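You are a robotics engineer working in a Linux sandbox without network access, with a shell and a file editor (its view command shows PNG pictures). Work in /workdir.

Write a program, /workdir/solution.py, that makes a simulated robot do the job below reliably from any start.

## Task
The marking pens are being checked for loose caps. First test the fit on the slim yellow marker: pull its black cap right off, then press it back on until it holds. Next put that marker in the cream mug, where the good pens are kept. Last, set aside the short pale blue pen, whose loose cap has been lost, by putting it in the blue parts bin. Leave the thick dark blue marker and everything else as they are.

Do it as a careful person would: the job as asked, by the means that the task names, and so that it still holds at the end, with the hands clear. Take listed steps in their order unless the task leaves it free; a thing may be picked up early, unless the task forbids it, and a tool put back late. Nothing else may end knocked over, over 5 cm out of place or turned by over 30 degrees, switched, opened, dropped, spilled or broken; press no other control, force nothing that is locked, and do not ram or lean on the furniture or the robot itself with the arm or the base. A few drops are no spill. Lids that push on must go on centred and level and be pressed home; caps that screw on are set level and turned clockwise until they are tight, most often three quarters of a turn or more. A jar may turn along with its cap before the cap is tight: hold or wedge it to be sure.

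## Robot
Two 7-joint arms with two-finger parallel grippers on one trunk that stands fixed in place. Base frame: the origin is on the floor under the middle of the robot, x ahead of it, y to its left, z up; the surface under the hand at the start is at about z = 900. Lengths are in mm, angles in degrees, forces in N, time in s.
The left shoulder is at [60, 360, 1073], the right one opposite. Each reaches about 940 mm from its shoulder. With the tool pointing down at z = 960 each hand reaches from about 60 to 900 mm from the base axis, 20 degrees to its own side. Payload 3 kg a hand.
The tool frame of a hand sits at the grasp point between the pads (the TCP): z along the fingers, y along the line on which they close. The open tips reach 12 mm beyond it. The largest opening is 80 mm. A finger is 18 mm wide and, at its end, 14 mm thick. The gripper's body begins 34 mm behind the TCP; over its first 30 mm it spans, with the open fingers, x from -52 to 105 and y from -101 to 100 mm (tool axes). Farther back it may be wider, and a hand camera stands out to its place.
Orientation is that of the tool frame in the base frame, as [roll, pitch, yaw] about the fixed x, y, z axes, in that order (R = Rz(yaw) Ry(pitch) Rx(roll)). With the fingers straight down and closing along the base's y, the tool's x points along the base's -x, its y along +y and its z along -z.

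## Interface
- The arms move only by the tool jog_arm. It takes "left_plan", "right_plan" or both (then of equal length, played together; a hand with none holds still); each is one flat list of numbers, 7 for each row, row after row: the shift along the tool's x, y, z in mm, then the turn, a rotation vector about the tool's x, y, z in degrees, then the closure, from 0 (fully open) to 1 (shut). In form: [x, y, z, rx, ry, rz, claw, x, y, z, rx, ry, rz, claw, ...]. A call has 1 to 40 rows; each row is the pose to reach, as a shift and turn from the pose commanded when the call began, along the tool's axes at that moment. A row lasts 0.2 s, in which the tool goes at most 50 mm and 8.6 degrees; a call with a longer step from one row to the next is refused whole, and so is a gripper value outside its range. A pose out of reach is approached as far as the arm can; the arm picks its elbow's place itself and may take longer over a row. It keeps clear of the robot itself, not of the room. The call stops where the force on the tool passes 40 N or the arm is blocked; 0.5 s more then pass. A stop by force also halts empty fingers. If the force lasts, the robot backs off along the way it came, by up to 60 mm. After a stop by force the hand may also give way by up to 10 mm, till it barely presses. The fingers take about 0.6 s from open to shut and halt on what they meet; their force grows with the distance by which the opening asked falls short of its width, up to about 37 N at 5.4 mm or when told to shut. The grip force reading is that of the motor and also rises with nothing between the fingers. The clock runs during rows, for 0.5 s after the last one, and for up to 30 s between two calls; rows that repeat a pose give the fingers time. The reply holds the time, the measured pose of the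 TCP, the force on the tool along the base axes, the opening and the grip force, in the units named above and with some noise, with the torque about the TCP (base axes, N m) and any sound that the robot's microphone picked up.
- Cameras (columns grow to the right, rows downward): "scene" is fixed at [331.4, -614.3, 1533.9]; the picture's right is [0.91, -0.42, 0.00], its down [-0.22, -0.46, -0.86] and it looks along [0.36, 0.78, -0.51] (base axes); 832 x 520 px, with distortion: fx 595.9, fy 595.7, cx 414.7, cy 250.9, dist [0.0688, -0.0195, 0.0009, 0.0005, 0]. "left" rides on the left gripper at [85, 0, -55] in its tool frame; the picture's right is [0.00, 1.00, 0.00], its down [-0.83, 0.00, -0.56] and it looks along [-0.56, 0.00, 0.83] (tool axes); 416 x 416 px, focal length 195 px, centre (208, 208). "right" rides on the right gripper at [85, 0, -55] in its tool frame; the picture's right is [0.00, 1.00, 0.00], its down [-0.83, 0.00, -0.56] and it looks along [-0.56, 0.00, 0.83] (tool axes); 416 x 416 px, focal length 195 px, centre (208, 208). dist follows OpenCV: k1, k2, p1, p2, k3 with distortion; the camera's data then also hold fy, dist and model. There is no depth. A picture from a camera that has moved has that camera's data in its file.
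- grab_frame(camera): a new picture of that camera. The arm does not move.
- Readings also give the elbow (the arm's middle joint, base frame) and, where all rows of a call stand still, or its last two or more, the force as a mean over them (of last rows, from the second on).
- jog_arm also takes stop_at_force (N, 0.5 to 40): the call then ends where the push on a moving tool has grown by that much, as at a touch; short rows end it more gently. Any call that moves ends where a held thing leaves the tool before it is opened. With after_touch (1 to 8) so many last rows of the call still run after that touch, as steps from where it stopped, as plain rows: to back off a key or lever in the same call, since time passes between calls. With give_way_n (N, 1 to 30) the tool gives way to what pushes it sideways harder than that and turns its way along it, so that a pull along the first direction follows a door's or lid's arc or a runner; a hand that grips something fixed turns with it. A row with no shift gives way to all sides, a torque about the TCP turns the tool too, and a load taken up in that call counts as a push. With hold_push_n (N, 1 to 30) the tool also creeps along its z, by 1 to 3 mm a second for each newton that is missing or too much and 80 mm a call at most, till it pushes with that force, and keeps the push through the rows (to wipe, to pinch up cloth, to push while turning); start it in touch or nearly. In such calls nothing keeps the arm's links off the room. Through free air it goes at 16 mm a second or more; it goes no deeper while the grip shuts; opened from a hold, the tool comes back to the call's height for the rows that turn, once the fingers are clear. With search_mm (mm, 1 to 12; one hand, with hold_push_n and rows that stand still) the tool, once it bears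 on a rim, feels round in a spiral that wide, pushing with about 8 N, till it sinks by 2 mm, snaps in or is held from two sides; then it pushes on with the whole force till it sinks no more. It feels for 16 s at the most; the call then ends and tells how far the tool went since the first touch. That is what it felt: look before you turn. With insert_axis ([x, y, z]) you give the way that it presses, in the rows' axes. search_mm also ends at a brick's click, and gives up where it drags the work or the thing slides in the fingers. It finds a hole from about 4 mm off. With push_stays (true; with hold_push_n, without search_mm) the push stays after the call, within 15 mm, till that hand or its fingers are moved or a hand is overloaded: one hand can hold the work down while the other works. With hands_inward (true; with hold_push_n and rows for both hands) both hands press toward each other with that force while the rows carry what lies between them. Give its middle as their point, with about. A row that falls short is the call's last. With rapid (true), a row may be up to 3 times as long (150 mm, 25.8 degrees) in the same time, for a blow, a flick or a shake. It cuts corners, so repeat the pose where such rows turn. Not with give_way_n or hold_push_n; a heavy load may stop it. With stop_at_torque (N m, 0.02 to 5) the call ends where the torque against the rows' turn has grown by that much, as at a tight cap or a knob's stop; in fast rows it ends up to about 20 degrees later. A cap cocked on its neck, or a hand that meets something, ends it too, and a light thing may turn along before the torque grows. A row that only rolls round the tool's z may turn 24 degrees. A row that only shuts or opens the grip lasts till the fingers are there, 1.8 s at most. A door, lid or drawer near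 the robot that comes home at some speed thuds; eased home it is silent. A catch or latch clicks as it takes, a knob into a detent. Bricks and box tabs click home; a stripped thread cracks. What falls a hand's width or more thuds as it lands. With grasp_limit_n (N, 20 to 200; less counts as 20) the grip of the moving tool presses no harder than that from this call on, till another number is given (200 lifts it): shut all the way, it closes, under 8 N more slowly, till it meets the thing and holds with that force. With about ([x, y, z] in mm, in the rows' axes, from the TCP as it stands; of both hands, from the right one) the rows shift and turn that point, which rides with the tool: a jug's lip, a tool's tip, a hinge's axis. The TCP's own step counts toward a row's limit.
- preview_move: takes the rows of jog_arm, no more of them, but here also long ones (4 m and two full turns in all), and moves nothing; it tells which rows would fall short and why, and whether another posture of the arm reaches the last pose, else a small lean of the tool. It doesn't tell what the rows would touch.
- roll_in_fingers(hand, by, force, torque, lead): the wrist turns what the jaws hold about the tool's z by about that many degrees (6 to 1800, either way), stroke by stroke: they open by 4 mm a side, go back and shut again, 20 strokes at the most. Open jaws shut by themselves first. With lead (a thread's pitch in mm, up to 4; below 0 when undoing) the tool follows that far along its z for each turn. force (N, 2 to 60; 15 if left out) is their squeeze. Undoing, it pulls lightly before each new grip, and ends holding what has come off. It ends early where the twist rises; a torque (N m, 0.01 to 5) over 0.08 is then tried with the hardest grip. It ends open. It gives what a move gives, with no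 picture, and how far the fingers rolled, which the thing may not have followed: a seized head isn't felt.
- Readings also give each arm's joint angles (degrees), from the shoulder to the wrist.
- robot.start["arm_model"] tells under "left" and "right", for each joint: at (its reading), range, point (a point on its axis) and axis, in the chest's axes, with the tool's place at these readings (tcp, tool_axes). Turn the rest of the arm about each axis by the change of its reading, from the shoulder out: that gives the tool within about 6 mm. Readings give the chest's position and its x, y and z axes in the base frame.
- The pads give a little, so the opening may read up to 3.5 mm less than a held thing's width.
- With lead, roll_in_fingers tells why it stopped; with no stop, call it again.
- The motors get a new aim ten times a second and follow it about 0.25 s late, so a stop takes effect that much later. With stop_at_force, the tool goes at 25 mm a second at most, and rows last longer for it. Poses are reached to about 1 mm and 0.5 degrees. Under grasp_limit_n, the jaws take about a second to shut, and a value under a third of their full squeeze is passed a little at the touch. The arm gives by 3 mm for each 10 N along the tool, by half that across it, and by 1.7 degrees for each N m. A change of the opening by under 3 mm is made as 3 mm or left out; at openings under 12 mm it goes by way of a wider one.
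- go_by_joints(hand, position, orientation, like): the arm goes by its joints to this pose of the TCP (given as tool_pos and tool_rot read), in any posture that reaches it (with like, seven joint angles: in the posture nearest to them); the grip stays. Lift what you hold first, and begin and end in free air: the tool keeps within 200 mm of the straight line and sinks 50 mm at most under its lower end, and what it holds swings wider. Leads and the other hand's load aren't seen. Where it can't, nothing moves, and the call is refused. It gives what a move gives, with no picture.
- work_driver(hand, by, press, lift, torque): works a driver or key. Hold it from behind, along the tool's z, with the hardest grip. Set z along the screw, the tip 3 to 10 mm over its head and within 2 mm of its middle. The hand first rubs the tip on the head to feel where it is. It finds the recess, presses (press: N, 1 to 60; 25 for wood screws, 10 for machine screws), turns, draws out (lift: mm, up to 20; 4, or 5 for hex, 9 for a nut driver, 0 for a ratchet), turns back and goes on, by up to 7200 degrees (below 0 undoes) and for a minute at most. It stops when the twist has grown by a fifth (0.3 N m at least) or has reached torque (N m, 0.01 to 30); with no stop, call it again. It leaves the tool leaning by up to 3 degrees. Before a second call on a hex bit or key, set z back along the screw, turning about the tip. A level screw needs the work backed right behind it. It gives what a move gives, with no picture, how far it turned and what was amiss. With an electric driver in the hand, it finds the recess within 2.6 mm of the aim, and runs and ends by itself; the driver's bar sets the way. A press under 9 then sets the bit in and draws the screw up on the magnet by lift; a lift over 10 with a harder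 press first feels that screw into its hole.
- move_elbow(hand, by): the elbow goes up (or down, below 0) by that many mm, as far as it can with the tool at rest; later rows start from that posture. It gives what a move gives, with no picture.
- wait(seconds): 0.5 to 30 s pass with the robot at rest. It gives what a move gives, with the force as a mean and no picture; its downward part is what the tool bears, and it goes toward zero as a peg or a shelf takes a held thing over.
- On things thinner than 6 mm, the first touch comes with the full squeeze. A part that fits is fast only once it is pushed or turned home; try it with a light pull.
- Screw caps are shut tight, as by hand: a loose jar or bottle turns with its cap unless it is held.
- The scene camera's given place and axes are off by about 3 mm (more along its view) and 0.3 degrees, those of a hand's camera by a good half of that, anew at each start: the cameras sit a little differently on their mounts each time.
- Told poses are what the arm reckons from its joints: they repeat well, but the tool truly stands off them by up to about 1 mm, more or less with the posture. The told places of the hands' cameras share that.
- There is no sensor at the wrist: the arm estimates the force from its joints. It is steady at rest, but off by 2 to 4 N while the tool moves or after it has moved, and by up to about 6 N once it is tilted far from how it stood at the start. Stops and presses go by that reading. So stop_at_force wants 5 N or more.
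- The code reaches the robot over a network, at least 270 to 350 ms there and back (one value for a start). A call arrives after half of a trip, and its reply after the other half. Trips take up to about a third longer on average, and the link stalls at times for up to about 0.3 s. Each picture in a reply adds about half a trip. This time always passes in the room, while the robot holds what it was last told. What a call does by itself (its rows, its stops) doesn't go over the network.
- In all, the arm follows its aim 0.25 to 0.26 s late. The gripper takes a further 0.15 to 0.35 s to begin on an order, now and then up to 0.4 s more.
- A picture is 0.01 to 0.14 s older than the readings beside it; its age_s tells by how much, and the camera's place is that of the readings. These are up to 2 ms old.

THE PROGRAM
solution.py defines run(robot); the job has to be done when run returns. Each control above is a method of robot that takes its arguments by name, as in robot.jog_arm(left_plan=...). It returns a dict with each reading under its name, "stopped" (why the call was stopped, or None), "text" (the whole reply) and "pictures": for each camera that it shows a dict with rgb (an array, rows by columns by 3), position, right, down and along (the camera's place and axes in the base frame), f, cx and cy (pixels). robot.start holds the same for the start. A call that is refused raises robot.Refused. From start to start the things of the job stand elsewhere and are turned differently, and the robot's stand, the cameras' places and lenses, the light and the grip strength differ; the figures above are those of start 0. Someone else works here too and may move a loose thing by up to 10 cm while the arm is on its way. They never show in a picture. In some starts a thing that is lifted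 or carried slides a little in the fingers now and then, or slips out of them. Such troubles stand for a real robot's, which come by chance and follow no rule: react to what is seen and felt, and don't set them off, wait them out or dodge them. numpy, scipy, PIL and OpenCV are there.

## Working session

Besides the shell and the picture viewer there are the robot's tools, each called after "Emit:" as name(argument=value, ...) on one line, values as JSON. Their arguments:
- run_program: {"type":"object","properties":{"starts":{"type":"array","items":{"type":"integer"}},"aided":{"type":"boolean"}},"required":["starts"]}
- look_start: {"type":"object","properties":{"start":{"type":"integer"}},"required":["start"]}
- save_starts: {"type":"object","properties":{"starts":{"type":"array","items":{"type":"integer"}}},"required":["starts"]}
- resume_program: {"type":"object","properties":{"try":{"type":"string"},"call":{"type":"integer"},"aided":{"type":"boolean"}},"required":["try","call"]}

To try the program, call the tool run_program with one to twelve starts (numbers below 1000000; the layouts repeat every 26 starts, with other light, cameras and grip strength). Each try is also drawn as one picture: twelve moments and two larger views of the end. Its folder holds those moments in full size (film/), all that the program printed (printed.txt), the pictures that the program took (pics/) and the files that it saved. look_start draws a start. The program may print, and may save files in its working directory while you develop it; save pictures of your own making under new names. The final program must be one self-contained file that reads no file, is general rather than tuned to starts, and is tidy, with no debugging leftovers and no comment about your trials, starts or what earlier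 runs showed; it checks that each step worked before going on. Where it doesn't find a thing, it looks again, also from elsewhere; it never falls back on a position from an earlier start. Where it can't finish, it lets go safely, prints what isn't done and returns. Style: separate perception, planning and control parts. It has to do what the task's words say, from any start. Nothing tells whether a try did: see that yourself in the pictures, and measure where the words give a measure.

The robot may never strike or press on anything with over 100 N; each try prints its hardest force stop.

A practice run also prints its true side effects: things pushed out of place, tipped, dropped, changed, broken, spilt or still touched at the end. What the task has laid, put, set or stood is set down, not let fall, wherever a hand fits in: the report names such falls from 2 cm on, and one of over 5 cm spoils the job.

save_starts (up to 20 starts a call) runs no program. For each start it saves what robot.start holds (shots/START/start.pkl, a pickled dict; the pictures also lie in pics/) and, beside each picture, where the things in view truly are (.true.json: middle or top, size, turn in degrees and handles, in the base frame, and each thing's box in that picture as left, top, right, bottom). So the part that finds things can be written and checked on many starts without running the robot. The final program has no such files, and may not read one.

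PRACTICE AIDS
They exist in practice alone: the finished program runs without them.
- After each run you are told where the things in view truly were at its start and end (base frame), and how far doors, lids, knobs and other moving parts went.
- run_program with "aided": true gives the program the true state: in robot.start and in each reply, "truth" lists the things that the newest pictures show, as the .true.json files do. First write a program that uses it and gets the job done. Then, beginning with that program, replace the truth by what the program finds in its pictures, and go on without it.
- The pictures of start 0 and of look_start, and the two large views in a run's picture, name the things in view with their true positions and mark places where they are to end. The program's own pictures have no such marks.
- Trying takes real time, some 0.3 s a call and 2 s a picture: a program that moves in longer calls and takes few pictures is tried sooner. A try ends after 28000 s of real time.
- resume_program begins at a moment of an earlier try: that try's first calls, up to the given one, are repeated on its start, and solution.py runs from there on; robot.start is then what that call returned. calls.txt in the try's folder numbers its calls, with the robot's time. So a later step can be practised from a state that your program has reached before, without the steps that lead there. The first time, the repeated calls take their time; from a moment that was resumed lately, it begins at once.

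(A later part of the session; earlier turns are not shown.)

View /workdir/runs/054_start606/film.png

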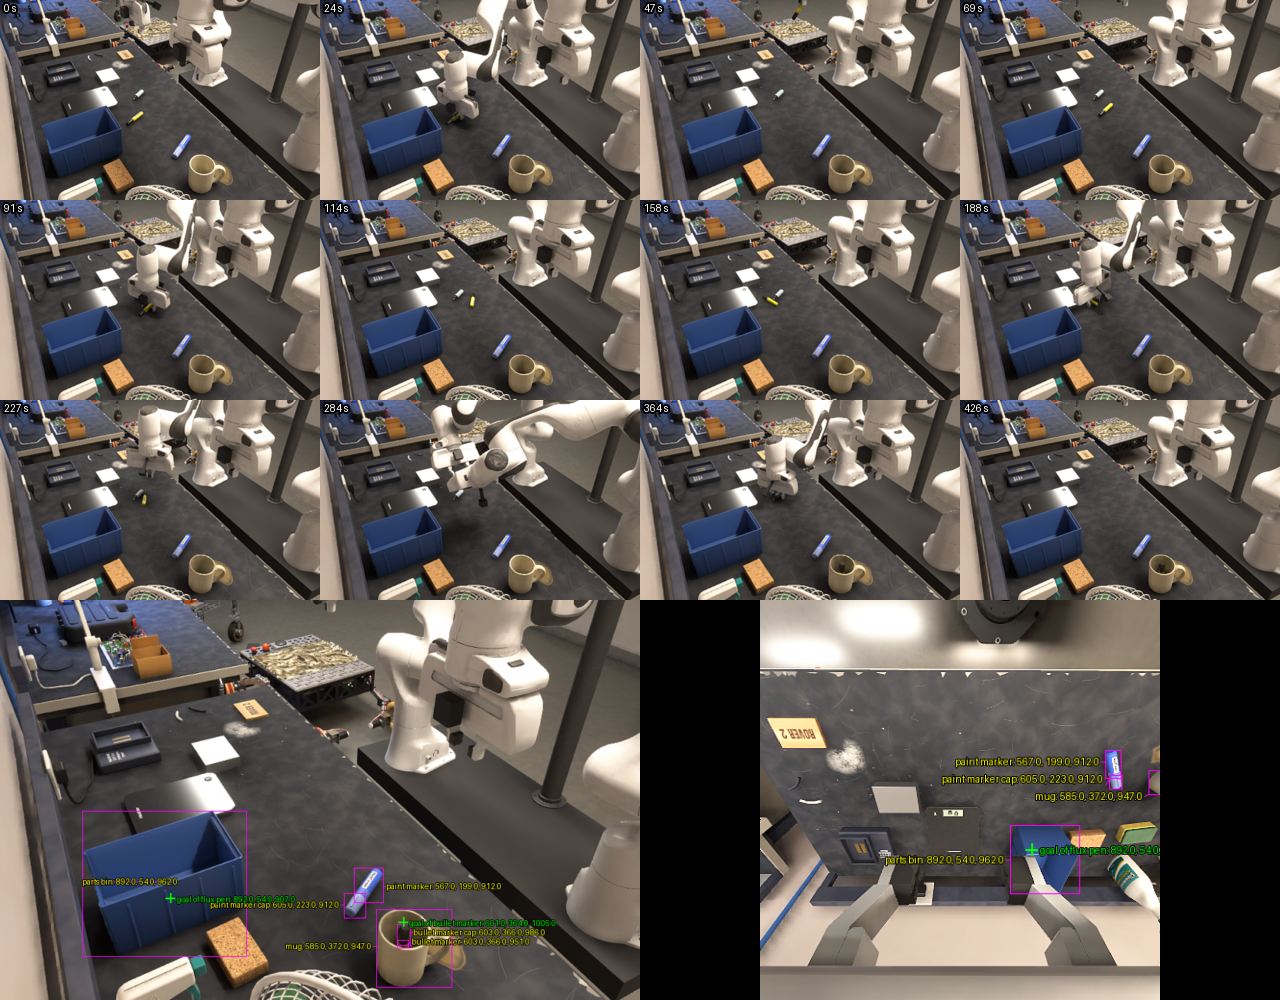

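```bash
cd /workdir && ls runs/055_start154 runs/055_start154/pics | head -80 && cat runs/055_start154/printed.txt && tail -40 runs/055_start154/calls.txt
```

```text
runs/055_start154:
calls.txt
film
film.png
pics
printed.txt
solution.py

runs/055_start154/pics:
000_left.json
000_left.png
000_right.json
000_right.png
000_scene.json
000_scene.png
003_left.json
003_left.png
007_right.json
007_right.png
012_right.json
012_right.png
046_left.json
046_left.png
056_left.json
056_left.png
059_scene.json
059_scene.png
060_left.json
060_left.png
061_right.json
061_right.png
063_scene.json
063_scene.png
064_left.json
064_left.png
065_right.json
065_right.png
067_scene.json
067_scene.png
068_left.json
068_left.png
069_right.json
069_right.png
071_scene.json
071_scene.png
072_left.json
072_left.png
073_right.json
073_right.png
075_scene.json
075_scene.png
076_left.json
076_left.png
077_right.json
077_right.png
079_scene.json
079_scene.png
080_left.json
080_left.png
081_right.json
081_right.png
Stopping, because the yellow marker is nowhere to be seen.
Not done: test the marker's cap and put the marker in the mug; put the pale blue pen in the bin.
30 79.2 s jog_arm
31 80.5 s jog_arm
32 82.0 s jog_arm
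33 85.8 s go_by_joints
34 89.0 s jog_arm
35 89.3 s grab_frame
36 90.9 s jog_arm
37 96.3 s jog_arm
38 97.6 s jog_arm
39 99.5 s jog_arm
40 101.1 s jog_arm
41 102.3 s jog_arm
42 102.6 s grab_frame
43 105.2 s go_by_joints
44 106.3 s jog_arm
45 106.7 s grab_frame
46 107.3 s grab_frame
47 107.9 s grab_frame
48 110.1 s jog_arm
49 110.4 s grab_frame
50 111.2 s grab_frame
51 111.8 s grab_frame
52 114.9 s jog_arm
53 115.2 s grab_frame
54 116.0 s grab_frame
55 116.6 s grab_frame
56 120.0 s jog_arm
57 120.4 s grab_frame
58 121.1 s grab_frame
59 121.7 s grab_frame
60 124.5 s jog_arm
61 124.8 s grab_frame
62 125.5 s grab_frame
63 126.1 s grab_frame
64 129.6 s jog_arm
65 129.9 s grab_frame
66 130.6 s grab_frame
67 131.2 s grab_frame
68 132.8 s go_by_joints
69 134.4 s go_by_joints
```

```bash
cd /workdir && cat src/3_control.py
```

```text
# ======================================================================================
# Control
# ======================================================================================

SIDES, OTHER = ("left", "right"), {"left": "right", "right": "left"}
FULL_OPENING = 80.0
STILL = (0.0,) * 6


class Setback(Exception):
    """A step has not worked, but may when it is begun afresh."""


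class Impasse(Exception):
    """The job cannot go on."""


class Rig:
    """The arms and cameras, with their newest readings."""

    def __init__(self, robot):
        self.robot, self.readings = robot, robot.start
        self.closure = {side: float(self.opening(side) < 30.0) for side in SIDES}
        self.sounds = ""
        self.calibration, self.first_views = {}, []
        for camera, picture in robot.start["pictures"].items():
            view = View(picture, self.hand(camera))
            error = find_mount_error(view) if camera in SIDES else np.zeros(3)
            self.calibration[camera] = (view.gains, error)
            self.first_views.append(View(picture, self.hand(camera), view.gains, error))

    def pose(self, side):
        rotation = Rotation.from_euler("xyz", self.readings[f"{side}_tool_rot"], degrees=True)
        return Pose(np.array(self.readings[f"{side}_tool_pos"], float), rotation.as_matrix())

    def opening(self, side):
        return float(self.readings[f"{side}_grip_width"])

    def force(self, side):
        return np.array(self.readings[f"{side}_contact_force"], float)

    def hand(self, camera):
        return Hand(self.pose(camera), self.opening(camera)) if camera in SIDES else None

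    def holds(self, side):
        return self.closure[side] == 1.0 and 9.0 < self.opening(side) < 30.0

    def check_hold(self, kind, *sides):
        for side in sides:
            if not self.holds(side):
                raise Setback(f"the {kind.name} has slipped out of the {side} hand")

    def look(self, camera):
        picture = self.robot.grab_frame(camera=camera)["pictures"][camera]
        return View(picture, self.hand(camera), *self.calibration.get(camera, ()))

    def jog(self, rows, **options):
        """Play rows of shift and turn for one or both hands; True if the call was stopped."""
        plans = {f"{side}_plan": [float(value) for row in plan for value in (*row, self.closure[side])]
                 for side, plan in rows.items()}
        try:
            self.readings = self.robot.jog_arm(**plans, **options)
        except self.robot.Refused as refusal:
            raise Setback(f"a move was refused ({refusal})") from refusal
        self.sounds += " ".join(line for line in self.readings["text"].splitlines() if "heard" in line)
        return bool(self.readings["stopped"])

    def rows_to(self, side, poses):
        start = self.pose(side)
        return [(*start.to_tool(pose.position),
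                 *Rotation.from_matrix(start.rotation.T @ pose.rotation).as_rotvec(degrees=True))
                for pose in poses]

    def move(self, stride=35.0, **goals):
        """Move one or both hands through free air, and check that they arrive."""
        steps = max(steps_between(side, self.pose(side), goal, stride) for side, goal in goals.items())
        paths = {side: path_between(side, self.pose(side), goal, steps) for side, goal in goals.items()}
        for first in range(0, steps, 22):
            if self.jog({side: self.rows_to(side, path[first:first + 22]) for side, path in paths.items()}):
                raise Setback(f"a move was stopped ({self.readings['stopped']})")
        for side, goal in goals.items():
            miss = np.array(self.rows_to(side, [goal])[0])
            if np.linalg.norm(miss[:3]) > 8.0 or np.linalg.norm(miss[3:]) > 5.0:
                raise Setback(f"the {side} hand did not reach its place")

    def creep(self, side, goal, limit=6.0):
        """Move slowly toward the goal; True if the hand has met something, felt twice in one place."""
        for _ in range(4):
            start = self.pose(side)
            steps = min(steps_between(side, start, goal, 5.0), 40)
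            if not self.jog({side: self.rows_to(side, path_between(side, start, goal, steps))},
                            stop_at_force=limit):
                return False
            if np.linalg.norm(self.pose(side).position - start.position) < 3.0:
                break
        return True

    def slide(self, side, distance, stride=4.0, **options):
        """Shift the hand's aim along its fingers, whatever load it bears."""
        steps = min(int(abs(distance) / stride) + 1, 40)
        shifts = np.linspace(0.0, distance, steps + 1)[1:]
        return self.jog({side: [(0, 0, shift, 0, 0, 0) for shift in shifts]}, **options)

    def grip(self, side, opening=0.0):
        self.closure[side] = 1.0 - min(opening / FULL_OPENING, 1.0)
        self.jog({side: [STILL] * 3})

    def park(self, side, *coming):
        """Take a hand up and out of the other's way, which is to go to the `coming` poses."""
        goal = parking_pose(side, [self.pose(OTHER[side]), *coming])
        if np.linalg.norm(self.pose(side).position - goal.position) < 10.0:
            return
        self.rise(side, HIGH_Z)
        angles = Rotation.from_matrix(goal.rotation).as_euler("xyz", degrees=True)
        try:
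            self.readings = self.robot.go_by_joints(
                hand=side, position=goal.position.tolist(), orientation=angles.tolist(),
                like=self.robot.start[f"{side}_joint angles"])
        except self.robot.Refused:
            self.move(**{side: goal})

    def withdraw(self, side):
        """Draw a hand back along its fingers from whatever it is at, and park it."""
        if self.pose(side).position[2] < HIGH_Z - 5.0:
            self.move(**{side: within_reach(side, self.pose(side).advanced(-60.0))})
        self.park(side)

    def rise(self, side, z):
        if self.pose(side).position[2] < z - 5.0:
            self.move(**{side: within_reach(side, self.pose(side).at_height(z))})


class CapFit:
    """Moves of the cap in the left hand against the barrel in the right."""

    STIFFNESS = 1.05  # N per mm between the two hands when both hold the marker
    CLEAR_OF_NIB = 42.0

    def __init__(self, rig, seat):
        """`seat` is the left hand's pose at which the cap is home."""
        self.rig, self.giver, self.first_seat = rig, rig.pose("right"), seat
        self.unloaded = rig.force("right")

    def seat(self):
        giver = self.rig.pose("right")
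        return Pose(giver.to_base(self.giver.to_tool(self.first_seat.position)),
                    giver.rotation @ self.giver.rotation.T @ self.first_seat.rotation)

    def gap(self):
        return float(-self.seat().to_tool(self.rig.pose("left").position)[2])

    def shift(self):
        """How far the left hand is off the seat, in the right hand's frame."""
        return (self.rig.pose("left").position - self.seat().position) @ self.rig.pose("right").rotation

    def push(self):
        return float((self.rig.force("right") - self.unloaded) @ self.first_seat.rotation[:, 2])

    def pull_off(self):
        self.rig.slide("left", -60.0)
        self.rig.check_hold(MARKER, *SIDES)
        if self.gap() < 50.0:
            raise Setback("the cap did not come off")

    def find_neck(self, offset):
        """Bring the cap lightly over the nib, feeling round where it catches."""
        rig = self.rig
        if self.gap() < self.CLEAR_OF_NIB:
            rig.slide("left", self.gap() - self.CLEAR_OF_NIB, 8.0)
            rig.move(right=self.giver, left=self.first_seat.advanced(-self.CLEAR_OF_NIB))
        rig.move(left=self.seat().shifted([offset, 0.0, -self.CLEAR_OF_NIB]))
        rig.slide("left", self.CLEAR_OF_NIB + 20.0, 3.0, stop_at_force=6.0)
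        first_touch = self.gap()
        for _ in range(3):
            rig.check_hold(MARKER, *SIDES)
            before = self.gap()
            if before > 3.0:
                rig.jog({"left": [STILL] * 3}, hold_push_n=8.0, search_mm=5.0)
            if before - self.gap() < 2.0 or first_touch - self.gap() > 12.0:
                return

    def load(self, force, tolerance):
        for _ in range(3):
            if abs(force - self.push()) > tolerance and self.gap() > -20.0:
                self.rig.slide("left", (force - self.push()) / self.STIFFNESS, 3.0)
                self.rig.check_hold(MARKER, *SIDES)

    def press(self, force):
        """Press with this force, let the load off again and tug; True if the cap holds."""
        rig = self.rig
        self.load(force, 3.0)
        self.load(0.0, 1.5)
        if "snap" not in rig.sounds and abs(self.gap()) > 1.0:
            return False
        before = self.push()
        rig.slide("left", -4.5)
        resisted = before - self.push() > 2.5
        rig.slide("left", 4.5)
        return resisted

    def is_round_neck(self):
        """Whether the cap meets the neck when it is nudged to either side."""
        rig, across, pushes = self.rig, self.first_seat.rotation[:, 0], []
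        for nudge in (3.5, -7.0, 3.5):
            rig.jog({"left": [(nudge, 0, 0, 0, 0, 0)] * 2})
            pushes.append(rig.force("right") @ across)
        return min(pushes[0] - pushes[2], pushes[2] - pushes[1]) > 1.5

    def press_home(self):
        """Refit the cap, allowing for it or the barrel having slid in the pads."""
        rig = self.rig
        for offset in (0.0, 4.0, -4.0, 10.0, -10.0):
            rig.sounds = ""
            self.find_neck(offset)
            if self.press(15.0):
                return
            if self.is_round_neck():  # but askew: let it settle and take it afresh
                rig.grip("left", 2 * MARKER.radius + 8.0)
                rig.grip("left")
                if self.press(18.0) or self.press(25.0):
                    return
        rig.slide("left", self.gap() - 60.0, 8.0)
        raise Setback("the cap did not go back on")


# ======================================================================================
# The job
# ======================================================================================

class Job:
    """The steps of the task, and what is known of the things on the bench."""

    def __init__(self, rig):
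        self.rig = rig
        self.mug = self.bin = self.station = self.bin_plan = None
        self.bin_views = []
        self.tried = []  # places on the bench from which a grasp has failed or a stroke has begun
        self.sightings = {MARKER: [], CAP: [], FLUX_PEN: []}
        self.overlap = None  # how much of what the left hand holds lies between its fingers
        self.cap_in_doubt = self.cap_tested = self.pen_carried = False

    # ---- looking ----

    def look_around(self):
        """Fresh views of the bench from one lookout after another."""
        for side in SIDES:
            self.rig.park(side)
        for lookout in (PARKED, *LOOKOUTS):
            self.rig.move(**lookout)
            yield [self.rig.look(camera) for camera in ("scene", *SIDES)]

    def search(self, find, name, views=()):
        found = find(views) if views else None
        rounds = self.look_around()
        while not found:
            views = next(rounds, None)
            if views is None:
                raise Impasse(f"the {name} is nowhere to be seen")
            found = find(views)
        return found

    def locate(self, kind, misses, views):
        return locate_pen([without_vessels(view, self.mug, self.bin) for view in views], kind, misses)

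    def survey(self):
        views, self.rig.first_views = self.rig.first_views, []  # a second survey takes fresh ones
        self.mug = self.search(find_mug, "mug", views)
        self.bin = self.search(find_bin, "bin", views)
        self.sightings[MARKER] = self.search(partial(self.locate, MARKER, ()), MARKER.name, views)
        self.sightings[FLUX_PEN] = self.locate(FLUX_PEN, (), views)
        self.station = handover_station(self.sightings[MARKER][0])
        self.rig.move(left=self.mug_entry().at_height(HIGH_Z))
        self.look_at_mug()

    def is_surveyed(self):
        return self.station is not None

    def mug_entry(self):
        entry = plan_mug_entry(self.mug, self.bin)
        if entry is None:
            raise Setback("the hand has no room over the mug")
        return entry

    def look_at_vessels(self):
        views = next(self.look_around())
        self.mug, self.bin = find_mug(views) or self.mug, find_bin(views) or self.bin

    def look_at_mug(self):
        """Update the mug's place from the left hand's camera; returns the view."""
        view = self.rig.look("left")
        centre, quality = fit_mug([view], self.mug.centre)
        if quality > 0.35 and np.linalg.norm(centre - self.mug.centre) < 16.0:
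            self.mug = Vessel(centre, self.mug.yaw)
        else:
            self.mug = self.search(find_mug, "mug", [view, self.rig.look("scene")])
        return view

    def look_at_bin(self):
        """Update the bin's place from the left hand's camera; returns the view."""
        view = self.rig.look("left")
        seen = follow_bin([view, self.rig.look("scene")], self.bin)
        if seen is None or displacement(self.bin, seen) > 18.0:
            self.bin_views = []
        if seen is None:
            raise Setback("the bin is not where it was")
        self.bin_views.append(view)
        self.bin = refine_bin(self.bin_views, seen)
        return view

    # ---- picking up ----

    def free_sides(self):
        return [side for side in ("right", "left") if not self.rig.holds(side)]

    def grasp_for(self, kind, pen):
        if is_standing(pen):
            return None
        return plan_grasp(kind, pen, self.mug, self.bin, self.free_sides(), self.tried)

    def look_from(self, side, pose):
        rig = self.rig
        rig.park(OTHER[side], pose)
        rig.rise(side, LOOK_Z)
        rig.move(**{side: pose})
        return rig.look(side)

    def orient_cap(self, side, cap):
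        """Look into both ends of the cap to tell which of them is its mouth."""
        return max((cap, Pen(cap.centre, -cap.axis)), key=lambda option: mouth_area(
            self.look_from(side, mouth_look_pose(side, option)), option))

    def measure(self, kind):
        """Find the pen and measure it from close by; returns it, its grasp and the view."""
        misses = []
        for ahead in (25.0, 0.0, 45.0) * 8:
            if not self.sightings[kind]:
                self.sightings[kind] = self.search(partial(self.locate, kind, misses), kind.name)
            guess = self.sightings[kind].pop(0)
            planned = self.grasp_for(kind, guess)
            side, pose = plan_look(guess, planned, self.mug, self.bin, self.free_sides(), ahead)
            if times_missed(guess, misses) == 1 and OTHER[side] in self.free_sides():  # try the other camera
                side, pose = plan_look(guess, None, self.mug, self.bin, [OTHER[side]], ahead)
            view = without_vessels(self.look_from(side, pose), self.mug, self.bin)
            found = find_pens_close_by(view, kind)
            if not found:
                misses.append(guess.centre)
                continue
            pen, self.sightings[kind] = found[0], found[:1]
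            if not is_same_place(kind, pen, guess):
                continue
            if kind is CAP and self.grasp_for(kind, pen):
                pen = self.orient_cap(side, pen)
            grasp = self.grasp_for(kind, pen)
            if grasp is None:
                self.look_at_vessels()
                if self.grasp_for(kind, pen) is None:
                    self.nudge(kind, pen)
                    self.sightings[kind] = []
            elif kind is CAP or (planned and planned.side == grasp.side):
                return pen, grasp, view
        raise Impasse(f"the {kind.name} is not where a hand can get at it")

    def nudge(self, kind, pen):
        """Push the pen toward where a hand can get at it, by a stroke that has not yet been tried."""
        rig = self.rig
        for side, start, end in plan_nudges(kind, pen, self.mug, self.bin, self.free_sides(), self.station):
            if is_among(start, self.tried):
                continue
            self.tried.append(start.position)
            rig.park(OTHER[side], start)
            rig.grip(side)
            rig.move(**{side: start.at_height(TRAVEL_Z)})
            blocked = rig.creep(side, start, 8.0)
            if not blocked:
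                rig.creep(side, end, 8.0)
            rig.rise(side, TRAVEL_Z)
            if not blocked:
                return
        raise Impasse(f"the {kind.name} is hemmed in")

    def try_grasp(self, kind, pen, grasp):
        """Come down over the pen, check that it still lies there, grip it and lift it."""
        rig, side = self.rig, grasp.side
        rig.park(OTHER[side], grasp.pose)
        rig.grip(side, grasp.opening)
        rig.move(**{side: grasp.pose.at_height(LOOK_Z + grasp.headroom)})
        blocked = rig.creep(side, grasp.pose.at_height(LAST_LOOK_Z + grasp.headroom), 8.0)
        if not blocked and still_lies_there(rig.look(side), kind, pen):
            blocked = rig.creep(side, grasp.pose, 8.0) and rig.pose(side).position[2] > GRASP_Z + 22.0
            if not blocked:
                rig.grip(side)
            if blocked or abs(rig.opening(side) - 2 * kind.radius) > 4.5:
                rig.grip(side, grasp.opening)
                self.tried.append(grasp.pose.position)
        rig.rise(side, LOOK_Z + grasp.headroom)
        if blocked:
            raise Setback(f"the hand met something on its way down to the {kind.name}")
        return rig.holds(side)

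    def set_down(self, side, pose):
        rig = self.rig
        rig.rise(side, TRAVEL_Z)
        rig.park(OTHER[side], pose)
        rig.move(**{side: pose.at_height(HIGH_Z)})
        rig.creep(side, pose, 8.0)
        rig.grip(side, 45.0)
        rig.rise(side, TRAVEL_Z)

    def pick_up(self, kind):
        """End with the pen crosswise in the right hand; returns the grasp and the pen as it lay."""
        for _ in range(10):
            pen, grasp, _ = self.measure(kind)
            if not self.try_grasp(kind, pen, grasp):
                continue
            if grasp.direct:
                self.sightings[kind] = []
                return grasp, pen
            spot = bare_spot([self.rig.look(camera) for camera in ("scene", OTHER[grasp.side])],
                             self.mug, self.station)
            relay = plan_relay(kind, pen, grasp, spot)
            self.set_down(grasp.side, relay)
            shifted = relay.rotation @ grasp.pose.rotation.T
            self.sightings[kind] = [Pen(relay.to_base(grasp.pose.to_tool(pen.centre)), shifted @ pen.axis)]
        raise Impasse(f"the {kind.name} could not be picked up")

    # ---- from hand to hand ----

    def present(self, kind):
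        """Pick the pen up and hold it out to the left hand; returns its free end in the right's frame."""
        grasp, pen = self.pick_up(kind)
        giver = giving_pose(self.station)
        end = grasp.pose.to_tool(pen.centre + kind.end * pen.axis) * [1, 0, 1]
        self.rig.move(right=giver, left=taking_pose(giver, end, -110.0))
        self.rig.check_hold(kind, "right")
        return end

    def take_end(self, kind, end, overlap):
        """Find the pen's free end by touch and grip it with the left hand; returns the end as felt."""
        rig = self.rig

        def left_at(depth):
            return taking_pose(rig.pose("right"), end, depth)
        rig.grip("left")
        rig.move(left=left_at(-22.0))
        if not rig.creep("left", left_at(18.0), 5.0):
            rig.check_hold(kind, "right")
            raise Setback(f"the end of the {kind.name} is not where it should be")
        tips = rig.pose("right").to_tool(rig.pose("left").to_base([0, 0, FINGERTIP]))
        end = np.array([tips[0], end[1], end[2]])
        self.overlap = min(overlap, -end[0] - FINGER_ROOM)
        rig.move(left=left_at(-8.0))
        if self.overlap < min(TAIL_OVERLAPS):
            raise Setback(f"too little of the {kind.name} sticks out of the right hand")
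        rig.grip("left", 2 * kind.radius + 24.0)
        if rig.creep("left", left_at(self.overlap), 8.0):
            raise Setback(f"the left hand could not get round the {kind.name}")
        rig.grip("left")
        rig.check_hold(kind, *SIDES)
        return end

    def let_left_have(self, kind):
        rig = self.rig
        rig.grip("right", 2 * kind.radius + 24.0)
        rig.move(right=rig.pose("right").advanced(-60.0))
        rig.move(right=rig.pose("right").advanced(-90.0), left=rig.pose("left").at_height(HIGH_Z))
        rig.park("right")
        rig.check_hold(kind, "left")

    # ---- putting down ----

    def stand_in_mug(self):
        rig = self.rig
        protrusion = FINGERTIP - self.overlap + MARKER_LENGTH
        for _ in range(5):
            aim, entry = self.mug, self.mug_entry()
            rig.move(left=entry.at_height(HIGH_Z))
            rig.check_hold(MARKER, "left")
            self.look_at_mug()
            if displacement(aim, self.mug) > 10.0:
                continue
            entry = self.mug_entry()
            rig.move(left=entry.at_height(MUG_RIM_Z + protrusion + 12.0))
            rig.creep("left", entry.at_height(MUG_FLOOR_Z + protrusion - 8.0), 5.0)
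            if rig.pose("left").position[2] < MUG_FLOOR_Z + protrusion + 20.0:
                rig.grip("left", 27.0)
                rig.rise("left", HIGH_Z)
                return
            rig.rise("left", HIGH_Z)
        raise Setback("the marker did not go into the mug")

    def update_bin_plan(self, overlaps):
        """Plan afresh if the bin or the hold on the pen is not as the plan had it; True if so."""
        plan = self.bin_plan
        if plan and plan.overlap in overlaps and displacement(plan.made_for, self.bin) < 9.0:
            return False
        self.bin_plan = plan_bin_entry(self.mug, self.bin, overlaps)
        return True

    def lower_into_bin(self):
        rig, overlap = self.rig, self.overlap
        self.update_bin_plan([overlap])
        for _ in range(5):
            for pose in route_past_mug(rig.pose("left"), above_bin(self.bin_plan.entry, overlap), self.mug):
                rig.move(left=pose)
            rig.check_hold(FLUX_PEN, "left")
            self.look_at_bin()
            if self.update_bin_plan([overlap]):
                continue
            entry, _, made_for = self.bin_plan
            entry = Pose(entry.position + self.bin.centre - made_for.centre, entry.rotation)
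            rig.creep("left", entry.advanced(9.0 if fall_height(entry, overlap) > 40.0 else 4.0), 5.0)
            low_enough = fall_height(rig.pose("left"), overlap) < ALLOWED_FALL
            if low_enough:
                rig.grip("left", 32.0)
            rig.move(left=above_bin(entry, overlap), stride=20.0)
            if low_enough:
                return
            self.bin_plan, self.bin_views = None, []
            self.look_at_bin()
            self.update_bin_plan([overlap])
        raise Setback("the pen could not be brought low enough in the bin")

    # ---- the two halves of the task ----

    def regain_cap(self):
        """After a setback in the test, get the cap into the left hand if it has come off."""
        if self.rig.holds("left"):
            return
        marker, _, view = self.measure(MARKER)
        if is_uncapped(view, marker):
            self.take_end(CAP, self.present(CAP), LOOSE_CAP_OVERLAP)
            self.let_left_have(CAP)

    def test_cap(self, end, cap_is_off):
        """Pull the cap off, unless it is off already, and press it on; ends with it in the left hand."""
        rig = self.rig
        self.cap_in_doubt = True
        if cap_is_off:
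            fit = CapFit(rig, taking_pose(rig.pose("right"), end, self.overlap))
        else:
            end = self.take_end(MARKER, end, CAP_OVERLAP)
            fit = CapFit(rig, rig.pose("left"))
            fit.pull_off()
        fit.press_home()
        self.cap_in_doubt, self.cap_tested = False, True
        slid = fit.shift() * [1, 0, 1]
        if cap_is_off or np.linalg.norm(slid) > 3.0:
            rig.grip("left", 40.0)
            rig.slide("left", -CAP_OVERLAP - 25.0, 20.0)
            self.take_end(MARKER, end + slid / 2, CAP_OVERLAP)

    def deal_with_marker(self):
        if self.cap_in_doubt:
            self.regain_cap()
        cap_is_off = self.rig.holds("left")
        end = self.present(MARKER)
        if self.cap_tested:
            self.take_end(MARKER, end, CAP_OVERLAP)
        else:
            self.test_cap(end, cap_is_off)
        self.let_left_have(MARKER)
        self.stand_in_mug()

    def marker_is_done(self):
        if not self.cap_tested:
            return False
        self.rig.move(left=self.mug_entry().at_height(HIGH_Z))
        return marker_in_mug(self.look_at_mug(), self.mug)

    def deal_with_pen(self):
        if not self.bin_views:
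            self.rig.move(left=bin_look_pose(self.bin))
            self.look_at_bin()
        self.update_bin_plan(TAIL_OVERLAPS)
        self.take_end(FLUX_PEN, self.present(FLUX_PEN), self.bin_plan.overlap)
        self.let_left_have(FLUX_PEN)
        self.pen_carried = True
        self.lower_into_bin()

    def pen_is_done(self):
        if not self.pen_carried:
            return False
        self.rig.move(left=bin_check_pose(self.bin))
        return pen_in_bin(self.look_at_bin(), self.bin)

    # ---- setbacks ----

    def clear_hands(self, keep_cap=False):
        """Take both hands out of the way, see the bench afresh and lay down what they still hold."""
        rig = self.rig
        both_hold = rig.holds("left") and rig.holds("right")
        if both_hold and np.linalg.norm(rig.pose("left").position - rig.pose("right").position) < 85.0:
            rig.grip("left", 45.0)
        first, second = sorted(SIDES, key=rig.holds)
        with suppress(Setback):  # the second hand may be in its way
            rig.withdraw(first)
        rig.withdraw(second)
        rig.withdraw(first)
        for side in ("right", "left"):
            if rig.holds(side):
                views = {camera: rig.look(camera) for camera in ("scene", *SIDES)}
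                if keep_cap and side == "left" and not both_hold and not barrel_in_hand(views["left"]):
                    continue
                self.set_down(side, laying_pose(side, bare_spot(views.values(), self.mug, self.station)))
                rig.park(side)

    def recover(self):
        self.clear_hands(keep_cap=self.cap_in_doubt)
        self.look_at_vessels()

    def accomplish(self, step, is_done):
        """Carry out a step until it is seen to be done, beginning afresh after a setback."""
        action = step
        for _ in range(24):
            try:
                action()
                if is_done():
                    return
                action = step
            except Setback as setback:
                print(f"Setback: {setback}.")
                action = self.recover
        raise Impasse("there were too many setbacks")


def run(robot):
    job = Job(Rig(robot))
    remaining = ["test the marker's cap and put the marker in the mug", "put the pale blue pen in the bin"]
    try:
        job.accomplish(job.survey, job.is_surveyed)
        job.accomplish(job.deal_with_marker, job.marker_is_done)
        remaining.pop(0)
        job.accomplish(job.deal_with_pen, job.pen_is_done)
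        remaining.pop(0)
    except (Setback, Impasse) as trouble:
        print(f"Stopping, because {trouble}.")
    for _ in range(3):
        try:
            job.clear_hands()
            break
        except Setback as trouble:
            print(f"Setback while clearing the hands: {trouble}.")
    print("Not done: " + "; ".join(remaining) + "." if remaining else "The job is done.")
```

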